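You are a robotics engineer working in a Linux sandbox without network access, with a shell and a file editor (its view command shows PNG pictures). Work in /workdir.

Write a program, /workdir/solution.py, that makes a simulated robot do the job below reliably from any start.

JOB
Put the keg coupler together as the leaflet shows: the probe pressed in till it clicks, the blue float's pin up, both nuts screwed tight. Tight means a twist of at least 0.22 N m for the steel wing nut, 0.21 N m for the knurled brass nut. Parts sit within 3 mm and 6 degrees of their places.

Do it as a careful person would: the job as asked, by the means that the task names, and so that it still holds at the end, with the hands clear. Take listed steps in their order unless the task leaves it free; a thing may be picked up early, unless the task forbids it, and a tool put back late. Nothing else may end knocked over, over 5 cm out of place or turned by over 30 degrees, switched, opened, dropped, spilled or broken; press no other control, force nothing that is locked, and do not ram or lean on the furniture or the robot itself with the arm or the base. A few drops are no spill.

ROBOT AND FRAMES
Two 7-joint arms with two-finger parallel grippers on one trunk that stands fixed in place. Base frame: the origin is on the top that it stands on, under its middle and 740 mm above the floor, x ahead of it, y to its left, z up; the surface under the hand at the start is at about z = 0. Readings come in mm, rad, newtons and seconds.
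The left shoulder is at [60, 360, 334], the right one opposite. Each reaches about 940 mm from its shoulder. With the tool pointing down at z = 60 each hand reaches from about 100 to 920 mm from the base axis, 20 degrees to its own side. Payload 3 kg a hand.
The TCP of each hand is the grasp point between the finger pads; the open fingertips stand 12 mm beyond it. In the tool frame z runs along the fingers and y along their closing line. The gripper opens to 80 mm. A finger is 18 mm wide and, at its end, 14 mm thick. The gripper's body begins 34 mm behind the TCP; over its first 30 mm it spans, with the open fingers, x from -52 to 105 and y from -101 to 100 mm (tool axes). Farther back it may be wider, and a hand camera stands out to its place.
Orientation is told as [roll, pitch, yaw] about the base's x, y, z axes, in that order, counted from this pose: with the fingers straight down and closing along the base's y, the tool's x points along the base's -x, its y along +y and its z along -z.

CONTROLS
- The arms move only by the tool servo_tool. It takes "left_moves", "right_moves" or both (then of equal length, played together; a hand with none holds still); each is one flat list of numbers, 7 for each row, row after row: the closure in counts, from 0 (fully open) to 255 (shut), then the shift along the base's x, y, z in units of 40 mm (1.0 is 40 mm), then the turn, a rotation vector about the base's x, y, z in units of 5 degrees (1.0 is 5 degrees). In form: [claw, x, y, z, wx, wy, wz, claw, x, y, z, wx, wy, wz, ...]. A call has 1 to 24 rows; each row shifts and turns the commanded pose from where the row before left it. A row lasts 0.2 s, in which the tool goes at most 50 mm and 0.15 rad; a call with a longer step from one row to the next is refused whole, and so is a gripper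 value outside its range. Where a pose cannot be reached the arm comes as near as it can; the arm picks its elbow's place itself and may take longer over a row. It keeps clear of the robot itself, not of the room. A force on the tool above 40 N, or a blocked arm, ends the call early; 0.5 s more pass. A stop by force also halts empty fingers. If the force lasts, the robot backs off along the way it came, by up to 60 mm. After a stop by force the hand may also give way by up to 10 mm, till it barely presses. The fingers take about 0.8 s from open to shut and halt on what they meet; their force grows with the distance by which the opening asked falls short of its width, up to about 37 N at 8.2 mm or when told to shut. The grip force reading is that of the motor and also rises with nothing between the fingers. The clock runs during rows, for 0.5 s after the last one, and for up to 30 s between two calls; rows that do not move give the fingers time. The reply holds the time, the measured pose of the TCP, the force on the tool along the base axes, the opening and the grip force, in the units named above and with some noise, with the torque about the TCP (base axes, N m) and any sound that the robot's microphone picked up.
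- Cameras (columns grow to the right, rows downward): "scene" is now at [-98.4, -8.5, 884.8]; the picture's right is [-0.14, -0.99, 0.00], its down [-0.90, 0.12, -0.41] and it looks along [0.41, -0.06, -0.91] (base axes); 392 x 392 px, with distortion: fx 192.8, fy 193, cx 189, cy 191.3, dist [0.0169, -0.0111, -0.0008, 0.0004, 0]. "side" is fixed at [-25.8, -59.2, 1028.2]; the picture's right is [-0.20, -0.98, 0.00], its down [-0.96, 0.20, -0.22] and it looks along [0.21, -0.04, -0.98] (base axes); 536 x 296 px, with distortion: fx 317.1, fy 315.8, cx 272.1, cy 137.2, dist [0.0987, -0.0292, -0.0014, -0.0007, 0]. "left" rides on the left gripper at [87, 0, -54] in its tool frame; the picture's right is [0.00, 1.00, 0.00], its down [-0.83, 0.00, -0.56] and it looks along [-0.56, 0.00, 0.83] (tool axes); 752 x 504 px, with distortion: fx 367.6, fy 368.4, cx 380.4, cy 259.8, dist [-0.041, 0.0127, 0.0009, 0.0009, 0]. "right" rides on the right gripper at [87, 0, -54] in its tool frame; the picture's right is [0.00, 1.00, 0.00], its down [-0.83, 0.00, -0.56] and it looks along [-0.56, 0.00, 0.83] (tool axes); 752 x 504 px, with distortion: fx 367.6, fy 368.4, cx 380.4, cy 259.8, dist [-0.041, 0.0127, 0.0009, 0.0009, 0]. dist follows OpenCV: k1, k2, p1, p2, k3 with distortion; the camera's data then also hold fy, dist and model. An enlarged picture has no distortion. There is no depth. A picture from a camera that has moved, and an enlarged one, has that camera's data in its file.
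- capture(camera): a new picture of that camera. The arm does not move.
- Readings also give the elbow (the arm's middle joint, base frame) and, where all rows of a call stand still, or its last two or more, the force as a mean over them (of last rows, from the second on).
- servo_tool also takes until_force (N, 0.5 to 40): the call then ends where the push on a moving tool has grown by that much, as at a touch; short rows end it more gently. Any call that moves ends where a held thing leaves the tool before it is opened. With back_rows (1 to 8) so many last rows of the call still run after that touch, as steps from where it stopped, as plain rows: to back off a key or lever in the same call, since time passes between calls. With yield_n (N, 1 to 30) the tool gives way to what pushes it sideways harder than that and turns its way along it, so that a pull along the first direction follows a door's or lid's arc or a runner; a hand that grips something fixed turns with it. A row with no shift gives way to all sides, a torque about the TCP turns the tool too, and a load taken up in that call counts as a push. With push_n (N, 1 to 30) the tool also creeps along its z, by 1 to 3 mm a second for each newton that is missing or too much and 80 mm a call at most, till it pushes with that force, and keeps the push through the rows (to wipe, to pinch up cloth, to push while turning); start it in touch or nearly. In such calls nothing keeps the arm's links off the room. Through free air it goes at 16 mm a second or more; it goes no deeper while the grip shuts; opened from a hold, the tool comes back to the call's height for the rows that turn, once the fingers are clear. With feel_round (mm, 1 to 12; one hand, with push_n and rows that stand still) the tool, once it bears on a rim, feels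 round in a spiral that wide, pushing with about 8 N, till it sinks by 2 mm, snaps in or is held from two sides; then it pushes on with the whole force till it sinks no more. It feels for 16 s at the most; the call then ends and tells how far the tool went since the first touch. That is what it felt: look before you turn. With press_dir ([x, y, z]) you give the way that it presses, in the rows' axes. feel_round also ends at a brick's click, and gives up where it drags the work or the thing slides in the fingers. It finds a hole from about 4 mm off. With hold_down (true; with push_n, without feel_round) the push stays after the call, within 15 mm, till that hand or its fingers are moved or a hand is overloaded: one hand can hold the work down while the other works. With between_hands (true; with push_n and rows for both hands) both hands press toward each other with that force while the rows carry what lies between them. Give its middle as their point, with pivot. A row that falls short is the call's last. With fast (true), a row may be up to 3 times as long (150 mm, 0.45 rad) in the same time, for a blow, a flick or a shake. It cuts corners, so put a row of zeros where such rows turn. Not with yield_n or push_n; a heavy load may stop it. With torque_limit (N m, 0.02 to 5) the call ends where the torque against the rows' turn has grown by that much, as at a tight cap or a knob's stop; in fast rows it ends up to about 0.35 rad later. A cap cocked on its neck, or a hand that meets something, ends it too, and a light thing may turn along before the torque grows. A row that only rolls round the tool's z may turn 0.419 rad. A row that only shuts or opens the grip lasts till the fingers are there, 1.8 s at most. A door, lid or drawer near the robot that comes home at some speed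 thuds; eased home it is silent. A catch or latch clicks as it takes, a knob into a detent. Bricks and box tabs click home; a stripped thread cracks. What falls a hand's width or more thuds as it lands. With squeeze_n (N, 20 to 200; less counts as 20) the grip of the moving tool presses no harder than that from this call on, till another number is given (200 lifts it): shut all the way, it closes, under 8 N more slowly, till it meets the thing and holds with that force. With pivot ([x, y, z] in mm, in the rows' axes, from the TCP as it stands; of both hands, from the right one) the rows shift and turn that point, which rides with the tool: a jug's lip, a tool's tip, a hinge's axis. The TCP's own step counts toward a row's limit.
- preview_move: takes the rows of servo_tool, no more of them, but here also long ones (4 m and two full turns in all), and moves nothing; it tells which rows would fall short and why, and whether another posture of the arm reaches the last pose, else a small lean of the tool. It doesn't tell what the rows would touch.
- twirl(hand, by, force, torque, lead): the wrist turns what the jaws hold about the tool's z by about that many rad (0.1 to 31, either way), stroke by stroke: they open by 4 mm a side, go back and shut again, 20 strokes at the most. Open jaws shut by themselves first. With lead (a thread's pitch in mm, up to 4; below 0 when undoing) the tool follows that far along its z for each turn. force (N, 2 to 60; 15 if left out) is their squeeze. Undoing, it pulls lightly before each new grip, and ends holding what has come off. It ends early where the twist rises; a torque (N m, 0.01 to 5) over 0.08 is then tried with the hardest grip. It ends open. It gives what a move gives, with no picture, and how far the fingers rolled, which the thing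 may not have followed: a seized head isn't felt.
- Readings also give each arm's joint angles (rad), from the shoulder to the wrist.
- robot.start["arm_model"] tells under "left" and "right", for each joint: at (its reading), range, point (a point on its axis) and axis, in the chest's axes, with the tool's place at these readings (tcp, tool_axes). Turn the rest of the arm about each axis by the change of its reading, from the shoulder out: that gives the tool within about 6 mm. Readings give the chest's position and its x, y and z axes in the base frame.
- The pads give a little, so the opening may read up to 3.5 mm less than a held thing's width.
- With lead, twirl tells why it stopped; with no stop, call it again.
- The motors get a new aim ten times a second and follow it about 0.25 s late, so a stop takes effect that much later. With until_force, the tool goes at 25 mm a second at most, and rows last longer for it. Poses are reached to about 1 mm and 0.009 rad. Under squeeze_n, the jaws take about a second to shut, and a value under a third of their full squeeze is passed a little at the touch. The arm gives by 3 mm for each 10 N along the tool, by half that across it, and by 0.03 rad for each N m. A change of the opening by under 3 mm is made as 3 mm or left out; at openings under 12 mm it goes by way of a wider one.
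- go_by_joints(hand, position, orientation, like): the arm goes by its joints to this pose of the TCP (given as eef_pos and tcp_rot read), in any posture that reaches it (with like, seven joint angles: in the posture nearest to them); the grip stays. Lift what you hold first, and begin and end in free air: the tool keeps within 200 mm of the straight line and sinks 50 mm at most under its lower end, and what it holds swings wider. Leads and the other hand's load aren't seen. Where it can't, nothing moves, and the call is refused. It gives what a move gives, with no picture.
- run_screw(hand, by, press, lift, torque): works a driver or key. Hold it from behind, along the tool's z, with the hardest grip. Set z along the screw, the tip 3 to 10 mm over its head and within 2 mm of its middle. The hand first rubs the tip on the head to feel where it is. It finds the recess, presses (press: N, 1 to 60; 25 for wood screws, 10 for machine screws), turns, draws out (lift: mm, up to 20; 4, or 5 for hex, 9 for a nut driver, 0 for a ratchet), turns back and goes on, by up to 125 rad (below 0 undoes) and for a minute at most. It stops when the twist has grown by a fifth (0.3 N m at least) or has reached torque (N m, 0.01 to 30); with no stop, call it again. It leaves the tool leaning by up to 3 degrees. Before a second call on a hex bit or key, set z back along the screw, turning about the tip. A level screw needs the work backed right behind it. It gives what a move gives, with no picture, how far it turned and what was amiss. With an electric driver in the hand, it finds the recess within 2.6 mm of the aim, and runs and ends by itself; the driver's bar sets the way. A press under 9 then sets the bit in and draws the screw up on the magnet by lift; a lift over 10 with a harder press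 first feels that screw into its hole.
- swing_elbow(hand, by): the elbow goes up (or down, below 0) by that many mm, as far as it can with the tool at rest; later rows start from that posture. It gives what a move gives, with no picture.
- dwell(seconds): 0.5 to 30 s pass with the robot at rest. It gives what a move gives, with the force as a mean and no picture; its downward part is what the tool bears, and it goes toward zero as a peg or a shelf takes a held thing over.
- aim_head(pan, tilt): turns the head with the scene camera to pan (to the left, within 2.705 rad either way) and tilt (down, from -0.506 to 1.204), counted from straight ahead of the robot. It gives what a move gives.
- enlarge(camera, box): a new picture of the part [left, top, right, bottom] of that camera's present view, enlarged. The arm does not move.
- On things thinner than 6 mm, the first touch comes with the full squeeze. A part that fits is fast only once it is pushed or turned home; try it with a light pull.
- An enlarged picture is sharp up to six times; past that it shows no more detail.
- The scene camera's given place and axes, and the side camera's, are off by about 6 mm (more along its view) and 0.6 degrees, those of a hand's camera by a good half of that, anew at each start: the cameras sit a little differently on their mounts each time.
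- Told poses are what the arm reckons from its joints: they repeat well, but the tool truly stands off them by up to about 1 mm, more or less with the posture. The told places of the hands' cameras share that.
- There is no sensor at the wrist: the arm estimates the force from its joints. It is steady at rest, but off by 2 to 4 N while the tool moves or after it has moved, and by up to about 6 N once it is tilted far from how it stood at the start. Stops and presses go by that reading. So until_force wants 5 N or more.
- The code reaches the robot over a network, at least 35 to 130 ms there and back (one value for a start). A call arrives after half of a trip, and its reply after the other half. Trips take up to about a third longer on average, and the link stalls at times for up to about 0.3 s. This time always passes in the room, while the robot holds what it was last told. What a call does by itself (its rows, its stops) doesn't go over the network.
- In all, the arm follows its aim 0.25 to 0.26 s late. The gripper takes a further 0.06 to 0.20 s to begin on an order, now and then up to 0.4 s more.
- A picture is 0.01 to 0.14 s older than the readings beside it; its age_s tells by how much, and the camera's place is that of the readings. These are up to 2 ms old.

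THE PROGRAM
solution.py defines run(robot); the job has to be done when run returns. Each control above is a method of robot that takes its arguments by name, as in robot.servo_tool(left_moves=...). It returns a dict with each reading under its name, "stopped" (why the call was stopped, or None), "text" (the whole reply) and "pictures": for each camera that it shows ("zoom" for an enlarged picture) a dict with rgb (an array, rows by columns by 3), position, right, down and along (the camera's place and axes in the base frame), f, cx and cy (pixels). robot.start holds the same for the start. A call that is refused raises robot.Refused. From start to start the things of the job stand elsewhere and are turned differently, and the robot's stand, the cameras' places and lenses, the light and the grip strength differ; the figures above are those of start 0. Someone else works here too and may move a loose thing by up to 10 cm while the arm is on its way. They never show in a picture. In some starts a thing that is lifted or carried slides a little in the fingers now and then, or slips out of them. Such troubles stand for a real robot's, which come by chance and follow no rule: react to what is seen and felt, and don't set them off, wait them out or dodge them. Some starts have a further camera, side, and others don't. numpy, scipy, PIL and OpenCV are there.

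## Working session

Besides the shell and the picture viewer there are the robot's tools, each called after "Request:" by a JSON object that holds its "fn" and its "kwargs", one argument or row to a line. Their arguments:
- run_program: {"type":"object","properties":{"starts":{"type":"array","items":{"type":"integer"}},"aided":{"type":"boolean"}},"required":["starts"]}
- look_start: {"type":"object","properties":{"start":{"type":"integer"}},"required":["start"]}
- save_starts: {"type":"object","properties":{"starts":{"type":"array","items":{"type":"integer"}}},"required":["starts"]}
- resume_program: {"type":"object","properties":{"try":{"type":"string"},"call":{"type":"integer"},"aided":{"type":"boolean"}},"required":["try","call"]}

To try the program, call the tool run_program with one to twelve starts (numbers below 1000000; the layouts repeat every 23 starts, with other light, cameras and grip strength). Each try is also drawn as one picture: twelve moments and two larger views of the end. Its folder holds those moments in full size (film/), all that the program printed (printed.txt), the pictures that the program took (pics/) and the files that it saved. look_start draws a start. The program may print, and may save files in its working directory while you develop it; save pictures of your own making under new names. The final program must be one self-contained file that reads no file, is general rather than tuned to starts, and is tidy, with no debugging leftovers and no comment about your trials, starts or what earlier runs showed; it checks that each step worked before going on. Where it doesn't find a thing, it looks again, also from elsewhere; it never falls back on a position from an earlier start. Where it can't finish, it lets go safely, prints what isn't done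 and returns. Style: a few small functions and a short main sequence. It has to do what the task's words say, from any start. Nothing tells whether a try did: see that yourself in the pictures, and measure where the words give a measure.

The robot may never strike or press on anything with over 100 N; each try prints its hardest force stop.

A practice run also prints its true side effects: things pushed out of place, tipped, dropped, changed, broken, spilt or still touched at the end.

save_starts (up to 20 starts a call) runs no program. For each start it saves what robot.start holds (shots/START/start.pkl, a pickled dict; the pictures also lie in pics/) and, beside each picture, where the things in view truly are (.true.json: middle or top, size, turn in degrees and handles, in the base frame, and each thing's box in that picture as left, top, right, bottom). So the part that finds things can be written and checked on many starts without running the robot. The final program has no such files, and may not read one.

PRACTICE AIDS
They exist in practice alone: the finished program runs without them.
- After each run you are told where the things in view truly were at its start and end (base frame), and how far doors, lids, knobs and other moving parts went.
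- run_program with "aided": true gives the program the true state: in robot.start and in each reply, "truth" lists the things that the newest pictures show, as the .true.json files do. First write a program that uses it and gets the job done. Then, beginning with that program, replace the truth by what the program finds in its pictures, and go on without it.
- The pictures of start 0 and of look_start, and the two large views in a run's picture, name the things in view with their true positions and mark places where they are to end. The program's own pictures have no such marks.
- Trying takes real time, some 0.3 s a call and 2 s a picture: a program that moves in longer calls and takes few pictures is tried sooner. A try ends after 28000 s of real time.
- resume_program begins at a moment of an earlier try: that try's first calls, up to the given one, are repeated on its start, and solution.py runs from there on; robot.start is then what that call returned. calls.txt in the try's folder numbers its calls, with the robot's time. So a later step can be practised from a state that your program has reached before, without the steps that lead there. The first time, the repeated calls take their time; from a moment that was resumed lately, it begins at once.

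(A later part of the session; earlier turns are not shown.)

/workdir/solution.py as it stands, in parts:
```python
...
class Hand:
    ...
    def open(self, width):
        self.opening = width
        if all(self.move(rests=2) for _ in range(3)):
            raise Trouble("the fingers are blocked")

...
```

Request:
{"fn": "run_program", "kwargs": {
  "starts": [180,181,182,183,184,185,186,187,188,189,190]
}}

```text
start 180: the program ran to its end; ended at 2006 s after 1063 calls; force stops 0; side effects: none; picture: runs/049_start180/film.png
truly, at the start (base frame, mm): black seal middle [127.0, 10.0, 28.0], turned 79.0 degrees; steel hose tail middle [161.0, -210.0, 43.0], turned 82.0 degrees; red gas valve middle [206.0, 60.0, 10.0], turned -152.0 degrees; brass hose tail middle [154.0, -260.0, 39.0], turned 82.0 degrees; steel probe middle [343.0, 125.0, 13.0], turned -3.0 degrees; steel wing nut middle [428.0, -24.0, 10.0], turned 110.0 degrees; knurled brass nut middle [212.0, -41.0, 10.0], turned 117.0 degrees; leaflet middle [598.0, -240.0, 133.0], turned -94.0 degrees; beer parts holder middle [137.0, 59.0, 16.0], turned -101.0 degrees; black linen tray middle [440.0, -660.0, 18.0], turned -90.0 degrees; gas parts holder middle [161.0, -210.0, 17.0], turned -98.0 degrees
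truly, at the end (base frame, mm): black seal middle [330.0, -50.0, 124.0], turned 120.0 degrees; steel hose tail middle [329.0, -49.0, 144.0], turned 91.0 degrees; red gas valve middle [330.0, -110.0, 85.0], turned -161.0 degrees; brass hose tail middle [330.0, -110.0, 109.0], turned 46.0 degrees; steel probe middle [330.0, -50.0, 82.0], turned 124.0 degrees; steel wing nut middle [330.0, -50.0, 125.0], turned 53.0 degrees; knurled brass nut middle [330.0, -110.0, 92.0], turned 94.0 degrees
mount brass hose tail - the left arm was stopped on its way
mount brass hose tail - the left arm was stopped on its way
Done.

start 181: the program ran to its end; ended at 1604 s after 866 calls; force stops 0; side effects: none; picture: runs/049_start181/film.png
truly, at the start (base frame, mm): steel hose tail middle [165.0, -224.0, 43.0], turned 89.0 degrees; red gas valve middle [368.0, -182.0, 10.0], turned -76.0 degrees; brass hose tail middle [164.0, -274.0, 39.0], turned 89.0 degrees; steel probe middle [380.0, 92.0, 13.0], turned 68.0 degrees; steel wing nut middle [143.0, 27.0, 10.0], turned 140.0 degrees; knurled brass nut middle [233.0, -168.0, 10.0], turned -50.0 degrees; beer parts holder middle [246.0, 166.0, 16.0], turned -72.0 degrees; leaflet middle [609.0, -237.0, 133.0], turned -88.0 degrees; gas parts holder middle [165.0, -224.0, 17.0], turned -91.0 degrees
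truly, at the end (base frame, mm): steel hose tail middle [331.0, -51.0, 144.0], turned 120.0 degrees; red gas valve middle [330.0, -109.0, 85.0], turned -96.0 degrees; brass hose tail middle [330.0, -109.0, 109.0], turned 7.0 degrees; steel probe middle [330.0, -50.0, 82.0], turned -62.0 degrees; steel wing nut middle [330.0, -50.0, 126.0], turned 32.0 degrees; knurled brass nut middle [330.0, -110.0, 92.0], turned -114.0 degrees
mount knurled brass nut - it is not where it was
Done.

start 182: the program ran to its end; ended at 1220 s after 786 calls; force stops 0; side effects: none; picture: runs/049_start182/film.png
truly, at the start (base frame, mm): black seal middle [134.0, 61.0, 28.0], turned 98.0 degrees; steel hose tail middle [295.0, -271.0, 43.0], turned 75.0 degrees; red gas valve middle [381.0, -250.0, 10.0], turned 33.0 degrees; brass hose tail middle [282.0, -320.0, 39.0], turned 75.0 degrees; steel probe middle [389.0, 46.0, 15.0], turned 109.0 degrees; steel wing nut middle [220.0, -61.0, 10.0], turned 158.0 degrees; knurled brass nut middle [110.0, -51.0, 10.0], turned 70.0 degrees; leaflet middle [585.0, -264.0, 133.0], turned -83.0 degrees; gas parts holder middle [295.0, -271.0, 17.0], turned -105.0 degrees; black linen tray middle [440.0, -660.0, 18.0], turned -90.0 degrees
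truly, at the end (base frame, mm): blue check float middle [330.0, -50.0, 103.0], turned 170.0 degrees; black seal middle [330.0, -50.0, 124.0], turned 78.0 degrees; steel hose tail middle [331.0, -50.0, 144.0], turned 90.0 degrees; red gas valve middle [330.0, -111.0, 85.0], turned 11.0 degrees; brass hose tail middle [330.0, -111.0, 109.0], turned 127.0 degrees; steel probe middle [330.0, -50.0, 82.0], turned 135.0 degrees; steel wing nut middle [330.0, -50.0, 126.0], turned 136.0 degrees; knurled brass nut middle [330.0, -110.0, 92.0], turned 102.0 degrees
Done.

start 183: the program ran to its end; ended at 1241 s after 726 calls; force stops 0; side effects: none; picture: runs/049_start183/film.png
truly, at the start (base frame, mm): black seal middle [268.0, 50.0, 28.0], turned 113.0 degrees; steel hose tail middle [205.0, -163.0, 43.0], turned 117.0 degrees; red gas valve middle [367.0, -170.0, 10.0], turned 125.0 degrees; brass hose tail middle [228.0, -207.0, 39.0], turned 117.0 degrees; steel probe middle [472.0, -74.0, 13.0], turned 14.0 degrees; steel wing nut middle [417.0, 252.0, 10.0], turned -175.0 degrees; knurled brass nut middle [509.0, 29.0, 10.0], turned 51.0 degrees; leaflet middle [643.0, -248.0, 133.0], turned -96.0 degrees
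truly, at the end (base frame, mm): blue check float middle [381.0, -50.0, 103.0], turned -27.0 degrees; black seal middle [380.0, -49.0, 124.0], turned 80.0 degrees; steel hose tail middle [380.0, -49.0, 144.0], turned 159.0 degrees; red gas valve middle [380.0, -110.0, 85.0], turned 133.0 degrees; brass hose tail middle [380.0, -110.0, 109.0], turned 147.0 degrees; steel probe middle [380.0, -50.0, 82.0], turned -85.0 degrees; steel wing nut middle [380.0, -50.0, 126.0], turned 107.0 degrees; knurled brass nut middle [380.0, -110.0, 92.0], turned 40.0 degrees
Done.

start 184: the program ran to its end; ended at 1903 s after 1043 calls; force stops 0; side effects: none; picture: runs/049_start184/film.png
truly, at the start (base frame, mm): blue check float middle [150.0, 154.0, 13.0], turned 175.0 degrees; black seal middle [263.0, 147.0, 28.0], turned 58.0 degrees; steel hose tail middle [236.0, -261.0, 43.0], turned 81.0 degrees; red gas valve middle [136.0, -187.0, 10.0], turned 71.0 degrees; brass hose tail middle [228.0, -310.0, 39.0], turned 81.0 degrees; steel probe middle [269.0, -114.0, 20.0], turned -5.0 degrees; steel wing nut middle [469.0, 35.0, 10.0], turned -178.0 degrees; knurled brass nut middle [238.0, -128.0, 10.0], turned -143.0 degrees; leaflet middle [542.0, -266.0, 133.0], turned -88.0 degrees; beer parts holder middle [290.0, 189.0, 16.0], turned -122.0 degrees; black linen tray middle [440.0, -660.0, 18.0], turned -90.0 degrees; gas parts holder middle [236.0, -261.0, 17.0], turned -99.0 degrees
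truly, at the end (base frame, mm): blue check float middle [329.0, -50.0, 103.0], turned 128.0 degrees; black seal middle [330.0, -50.0, 124.0], turned 20.0 degrees; steel hose tail middle [331.0, -50.0, 144.0], turned 131.0 degrees; red gas valve middle [330.0, -110.0, 85.0], turned -76.0 degrees; brass hose tail middle [330.0, -110.0, 109.0], turned 107.0 degrees; steel probe middle [330.0, -50.0, 82.0], turned 160.0 degrees; steel wing nut middle [330.0, -50.0, 125.0], turned 162.0 degrees; knurled brass nut middle [330.0, -110.0, 92.0], turned 117.0 degrees
mount steel probe - the left arm was stopped on its way
mount steel probe - stopped in row 3 (right hand): the held thing left the tool; the commanded pose is now the measured one
mount red valve - it is not properly in the fingers
Done.

start 185: the program ran to its end; ended at 1538 s after 910 calls; force stops 0; side effects: none; picture: runs/049_start185/film.png
truly, at the start (base frame, mm): blue check float middle [332.0, 271.0, 13.0], turned 3.0 degrees; black seal middle [132.0, 81.0, 28.0], turned 86.0 degrees; steel hose tail middle [195.0, -144.0, 43.0], turned 71.0 degrees; red gas valve middle [353.0, -316.0, 10.0], turned -3.0 degrees; brass hose tail middle [179.0, -191.0, 39.0], turned 71.0 degrees; steel probe middle [151.0, 245.0, 13.0], turned 154.0 degrees; steel wing nut middle [335.0, 188.0, 10.0], turned -93.0 degrees; knurled brass nut middle [378.0, 100.0, 10.0], turned 173.0 degrees; leaflet middle [526.0, -237.0, 133.0], turned -84.0 degrees
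truly, at the end (base frame, mm): blue check float middle [330.0, -50.0, 103.0], turned 41.0 degrees; black seal middle [330.0, -50.0, 124.0], turned 111.0 degrees; steel hose tail middle [330.0, -50.0, 144.0], turned 91.0 degrees; red gas valve middle [330.0, -110.0, 85.0], turned -26.0 degrees; brass hose tail middle [330.0, -110.0, 109.0], turned 147.0 degrees; steel probe middle [330.0, -50.0, 82.0], turned -147.0 degrees; steel wing nut middle [330.0, -50.0, 126.0], turned -146.0 degrees; knurled brass nut middle [330.0, -110.0, 92.0], turned 114.0 degrees
mount red valve - it is not properly in the fingers
Done.

start 186: the program ran to its end; ended at 1321 s after 813 calls; force stops 0; side effects: none; picture: runs/049_start186/film.png
truly, at the start (base frame, mm): blue check float middle [428.0, 92.0, 13.0], turned -34.0 degrees; black seal middle [281.0, 136.0, 28.0], turned 107.0 degrees; steel hose tail middle [247.0, -264.0, 43.0], turned 122.0 degrees; red gas valve middle [235.0, -47.0, 10.0], turned 11.0 degrees; brass hose tail middle [274.0, -307.0, 39.0], turned 122.0 degrees; steel probe middle [429.0, 40.0, 13.0], turned 40.0 degrees; steel wing nut middle [431.0, 206.0, 10.0], turned -136.0 degrees; knurled brass nut middle [364.0, -238.0, 10.0], turned -25.0 degrees; leaflet middle [550.0, -250.0, 133.0], turned -91.0 degrees; gas parts holder middle [247.0, -264.0, 17.0], turned -58.0 degrees; black linen tray middle [440.0, -660.0, 18.0], turned -90.0 degrees
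truly, at the end (base frame, mm): blue check float middle [330.0, -49.0, 103.0], turned -45.0 degrees; black seal middle [330.0, -50.0, 124.0], turned 79.0 degrees; steel hose tail middle [330.0, -50.0, 144.0], turned 159.0 degrees; red gas valve middle [330.0, -110.0, 85.0], turned 27.0 degrees; brass hose tail middle [330.0, -110.0, 109.0], turned 158.0 degrees; steel probe middle [330.0, -50.0, 82.0], turned -138.0 degrees; steel wing nut middle [330.0, -50.0, 125.0], turned 172.0 degrees; knurled brass nut middle [330.0, -110.0, 92.0], turned -25.0 degrees
Done.

start 187: the program ran to its end; ended at 1486 s after 813 calls; force stops 0; side effects: none; picture: runs/049_start187/film.png
truly, at the start (base frame, mm): black seal middle [276.0, 131.0, 28.0], turned 65.0 degrees; steel hose tail middle [285.0, -307.0, 43.0], turned 62.0 degrees; red gas valve middle [222.0, 40.0, 10.0], turned 120.0 degrees; brass hose tail middle [262.0, -352.0, 39.0], turned 62.0 degrees; steel probe middle [250.0, 311.0, 13.0], turned 64.0 degrees; steel wing nut middle [448.0, 21.0, 10.0], turned -137.0 degrees; knurled brass nut middle [159.0, -262.0, 10.0], turned 55.0 degrees; leaflet middle [564.0, -250.0, 133.0], turned -94.0 degrees; gas parts holder middle [285.0, -307.0, 17.0], turned -118.0 degrees; black linen tray middle [440.0, -660.0, 18.0], turned -90.0 degrees; beer parts holder middle [297.0, 177.0, 16.0], turned -115.0 degrees
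truly, at the end (base frame, mm): black seal middle [330.0, -50.0, 124.0], turned 22.0 degrees; steel hose tail middle [329.0, -50.0, 144.0], turned 62.0 degrees; red gas valve middle [331.0, -109.0, 85.0], turned 179.0 degrees; brass hose tail middle [331.0, -109.0, 109.0], turned 96.0 degrees; steel probe middle [330.0, -50.0, 82.0], turned 116.0 degrees; steel wing nut middle [330.0, -50.0, 126.0], turned 155.0 degrees; knurled brass nut middle [330.0, -110.0, 92.0], turned -60.0 degrees
Done.

start 188: the program ran to its end; ended at 1239 s after 756 calls; force stops 0; side effects: none; picture: runs/049_start188/film.png
truly, at the start (base frame, mm): blue check float middle [484.0, 56.0, 13.0], turned -13.0 degrees; black seal middle [317.0, 180.0, 28.0], turned 124.0 degrees; steel hose tail middle [335.0, -237.0, 43.0], turned 64.0 degrees; red gas valve middle [437.0, -204.0, 10.0], turned -121.0 degrees; brass hose tail middle [313.0, -282.0, 39.0], turned 64.0 degrees; steel probe middle [215.0, -23.0, 13.0], turned 159.0 degrees; steel wing nut middle [318.0, 79.0, 10.0], turned -117.0 degrees; knurled brass nut middle [433.0, -276.0, 10.0], turned -98.0 degrees; leaflet middle [595.0, -263.0, 133.0], turned -95.0 degrees; gas parts holder middle [335.0, -237.0, 17.0], turned -116.0 degrees; beer parts holder middle [289.0, 221.0, 16.0], turned -56.0 degrees
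truly, at the end (base frame, mm): blue check float middle [380.0, -49.0, 103.0], turned -41.0 degrees; black seal middle [380.0, -50.0, 124.0], turned 91.0 degrees; steel hose tail middle [380.0, -50.0, 144.0], turned 118.0 degrees; red gas valve middle [380.0, -110.0, 85.0], turned -154.0 degrees; brass hose tail middle [379.0, -110.0, 109.0], turned 15.0 degrees; steel probe middle [380.0, -50.0, 82.0], turned -155.0 degrees; steel wing nut middle [380.0, -50.0, 126.0], turned 153.0 degrees; knurled brass nut middle [380.0, -110.0, 92.0], turned -166.0 degrees
mount red valve - it is not properly in the fingers
Done.

start 189: the program ran to its end; ended at 1364 s after 779 calls; force stops 0; side effects: none; picture: runs/049_start189/film.png
truly, at the start (base frame, mm): blue check float middle [313.0, 250.0, 13.0], turned -28.0 degrees; black seal middle [216.0, 144.0, 28.0], turned 81.0 degrees; steel hose tail middle [314.0, -280.0, 43.0], turned 99.0 degrees; red gas valve middle [178.0, -29.0, 10.0], turned 103.0 degrees; brass hose tail middle [322.0, -329.0, 39.0], turned 99.0 degrees; steel probe middle [200.0, 46.0, 13.0], turned -145.0 degrees; steel wing nut middle [476.0, 119.0, 10.0], turned 5.0 degrees; knurled brass nut middle [449.0, -256.0, 10.0], turned 63.0 degrees; leaflet middle [612.0, -263.0, 133.0], turned -92.0 degrees; beer parts holder middle [224.0, 193.0, 16.0], turned -99.0 degrees; gas parts holder middle [314.0, -280.0, 17.0], turned -81.0 degrees
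truly, at the end (base frame, mm): blue check float middle [330.0, -50.0, 103.0], turned -94.0 degrees; black seal middle [330.0, -50.0, 124.0], turned 116.0 degrees; steel hose tail middle [330.0, -50.0, 144.0], turned 120.0 degrees; red gas valve middle [330.0, -111.0, 85.0], turned 104.0 degrees; brass hose tail middle [330.0, -111.0, 109.0], turned 176.0 degrees; steel probe middle [330.0, -50.0, 82.0], turned -38.0 degrees; steel wing nut middle [330.0, -50.0, 126.0], turned -142.0 degrees; knurled brass nut middle [330.0, -110.0, 92.0], turned 13.0 degrees
mount steel probe - stopped in row 3 (left hand): the held thing left the tool; the commanded pose is now the measured one
Done.

start 190: the program ran to its end; ended at 1551 s after 792 calls; force stops 1, the hardest at 40 N; side effects: none; picture: runs/049_start190/film.png
truly, at the start (base frame, mm): black seal middle [144.0, 8.0, 28.0], turned 90.0 degrees; steel hose tail middle [120.0, -137.0, 43.0], turned 119.0 degrees; brass hose tail middle [144.0, -181.0, 39.0], turned 119.0 degrees; steel probe middle [245.0, -37.0, 15.0], turned -86.0 degrees; steel wing nut middle [348.0, 138.0, 10.0], turned 48.0 degrees; knurled brass nut middle [387.0, 57.0, 10.0], turned -180.0 degrees; leaflet middle [566.0, -248.0, 133.0], turned -104.0 degrees
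truly, at the end (base frame, mm): black seal middle [330.0, -50.0, 124.0], turned 119.0 degrees; steel hose tail middle [330.0, -50.0, 144.0], turned 159.0 degrees; red gas valve middle [330.0, -110.0, 85.0], turned -61.0 degrees; brass hose tail middle [330.0, -110.0, 109.0], turned 177.0 degrees; steel probe middle [330.0, -50.0, 82.0], turned -145.0 degrees; steel wing nut middle [330.0, -50.0, 126.0], turned 29.0 degrees; knurled brass nut middle [330.0, -110.0, 92.0], turned 54.0 degrees
Done.
```

```bash
cd /workdir/runs; python3 - <<'E'
import glob,numpy as np
from PIL import Image,ImageDraw
M=Image.new('RGB',(1600,1072))
for r,s in enumerate((180,181,187,190)):
    F=sorted(glob.glob('049_start%d/pics/*_zoom.png'%s),key=lambda f:int(f.split('/')[-1].split('_')[0]))
    blue=[]
    for k,f in enumerate(F):
        a=np.array(Image.open(f).convert('RGB').resize((188,126))).astype(int)[38:88,64:124]
        blue.append(((a[...,2]>a[...,0]*1.35+8)&(a[...,2]>a[...,1]*1.1)).mean())
    big=[k for k,b in enumerate(blue) if b>0.15]; k=big[-1]
    print(s,len(F),[(j,round(b,2)) for j,b in enumerate(blue) if b>0.02])
    globals()['F%d'%s]=F
E
grep -v -E "servo_tool$|go_by_joints$|enlarge$|capture$|twirl$" 049_start190/calls.txt | head; cat 049_start190/printed.txt; cmp /workdir/solution.py /workdir/dev/old/solution_v3.py && cmp /workdir/solution.py 049_start190/solution.py && echo same
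```

```text
180 139 [(5, np.float64(0.05)), (25, np.float64(0.31)), (26, np.float64(0.16)), (27, np.float64(0.13)), (30, np.float64(0.07)), (31, np.float64(0.22)), (32, np.float64(0.43)), (36, np.float64(0.14)), (37, np.float64(0.11)), (39, np.float64(0.08)), (40, np.float64(0.08)), (44, np.float64(0.16)), (45, np.float64(0.12)), (88, np.float64(0.06)), (100, np.float64(0.06))]
181 143 [(5, np.float64(0.06)), (23, np.float64(0.37)), (24, np.float64(0.29)), (25, np.float64(0.37)), (28, np.float64(0.3)), (29, np.float64(0.15)), (30, np.float64(0.12)), (34, np.float64(0.12)), (35, np.float64(0.11)), (37, np.float64(0.04)), (42, np.float64(0.05)), (43, np.float64(0.04)), (70, np.float64(0.06)), (78, np.float64(0.05)), (82, np.float64(0.12)), (83, np.float64(0.06)), (84, np.float64(0.11)), (90, np.float64(0.05)), (94, np.float64(0.12)), (95, np.float64(0.06)), (96, np.float64(0.11)), (111, np.float64(0.06)), (118, np.float64(0.07)), (130, np.float64(0.06)), (132, np.float64(0.05))]
187 107 [(5, np.float64(0.06)), (8, np.float64(0.04)), (23, np.float64(0.04)), (31, np.float64(0.09)), (32, np.float64(0.07)), (46, np.float64(0.31)), (47, np.float64(0.09)), (48, np.float64(0.02)), (51, np.float64(0.27)), (52, np.float64(0.44)), (53, np.float64(0.34)), (57, np.float64(0.16)), (58, np.float64(0.16)), (60, np.float64(0.08)), (61, np.float64(0.08)), (67, np.float64(0.13)), (68, np.float64(0.14))]
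190 151 [(5, np.float64(0.11)), (10, np.float64(0.07)), (11, np.float64(0.1)), (12, np.float64(0.06)), (13, np.float64(0.06)), (36, np.float64(0.04)), (37, np.float64(0.03)), (38, np.float64(0.03)), (44, np.float64(0.33)), (45, np.float64(0.27)), (46, np.float64(0.4)), (49, np.float64(0.5)), (50, np.float64(0.29)), (51, np.float64(0.26)), (55, np.float64(0.08)), (56, np.float64(0.11)), (58, np.float64(0.08)), (59, np.float64(0.08)), (63, np.float64(0.12)), (64, np.float64(0.12)), (145, np.float64(0.02))]
Done.
same
```

View /workdir/runs/049_start190/film.png

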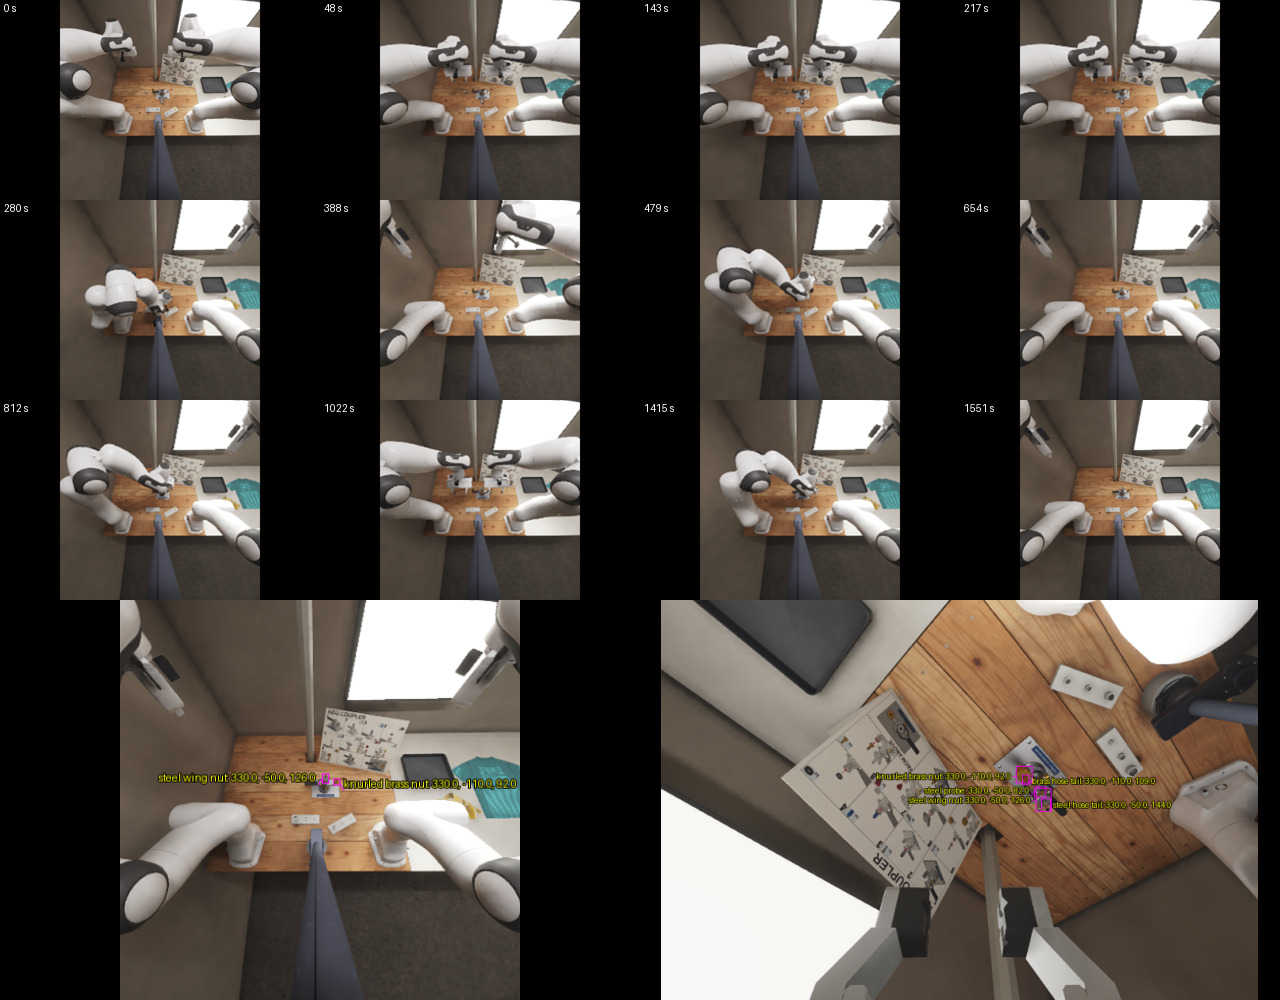

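```bash
cd /workdir/runs; python3 - <<'E'
import glob
from PIL import Image,ImageDraw
M=Image.new('RGB',(1600,1072))
for r,(s,ks) in enumerate({180:(25,30,31,37),181:(23,28,29,35),187:(46,51,52,58),190:(44,49,50,56)}.items()):
    F=sorted(glob.glob('049_start%d/pics/*_zoom.png'%s),key=lambda f:int(f.split('/')[-1].split('_')[0]))
    for c,k in enumerate((ks[0],ks[1],ks[2],{180:39,181:37,187:60,190:58}[s])):
        im=Image.open(F[k]).convert('RGB').resize((400,268)); ImageDraw.Draw(im).text((5,5),'%d #%d'%(s,k),fill='yellow'); M.paste(im,(c*400,r*268))
M.save('/tmp/m.png')
E
```

```text
(no output)
```

View /tmp/m.png

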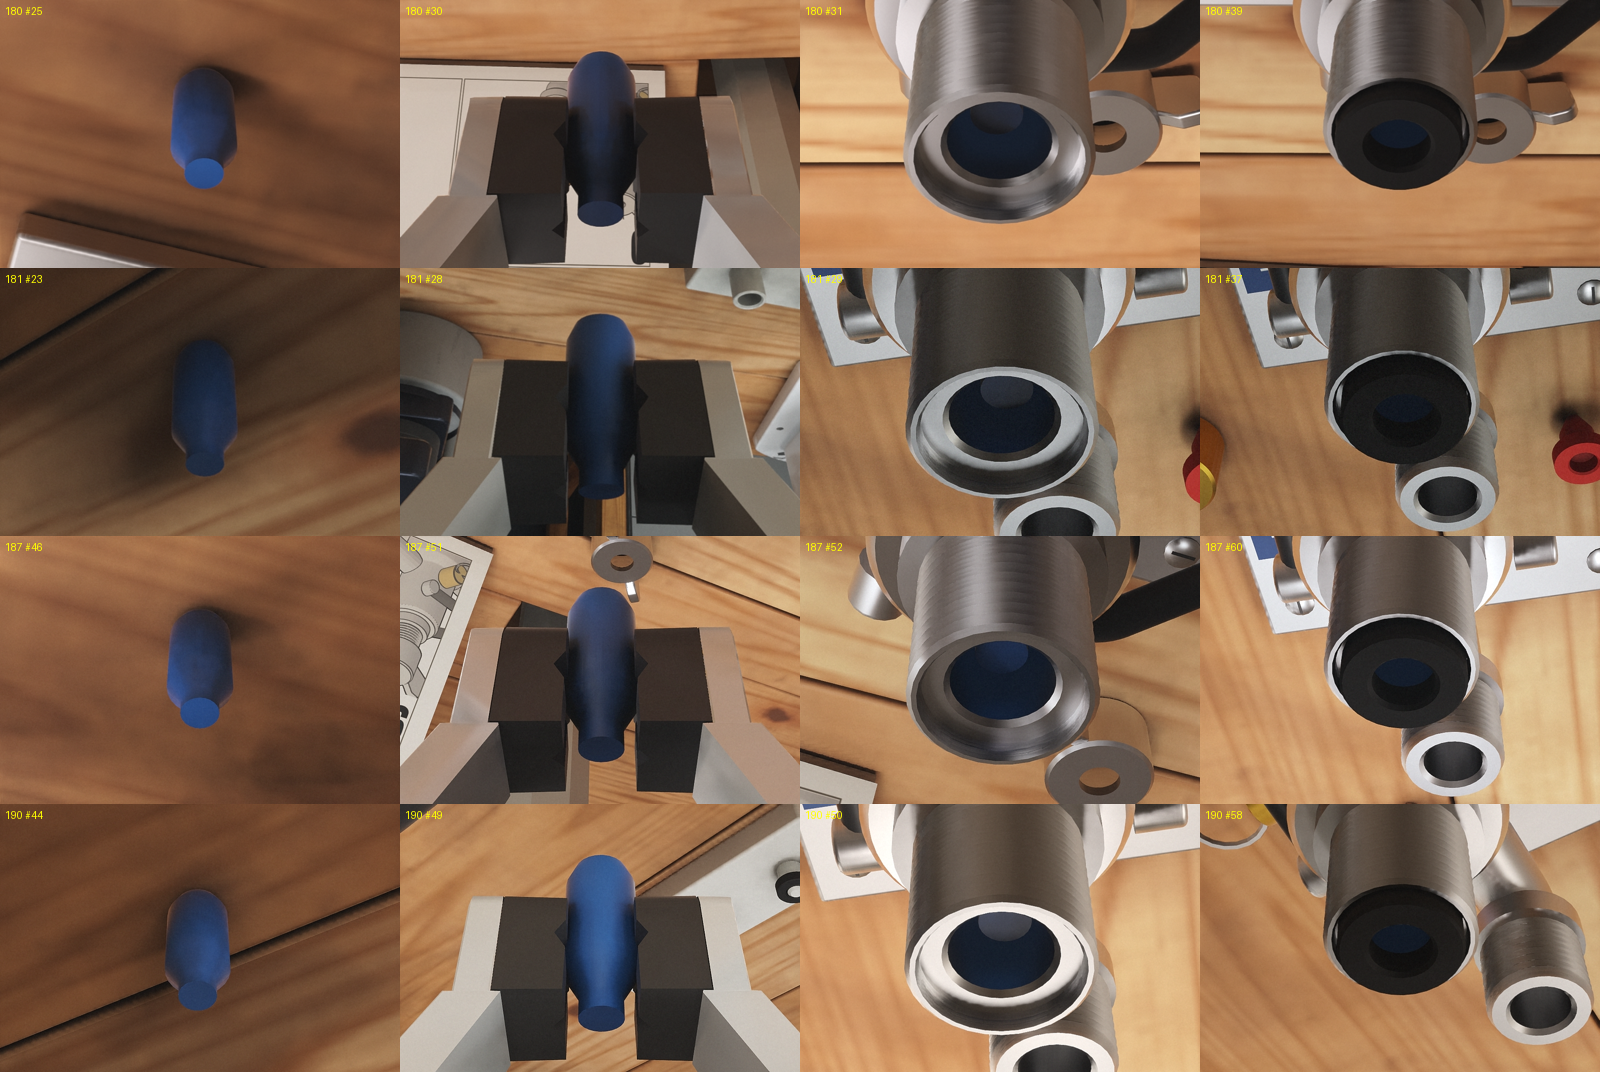

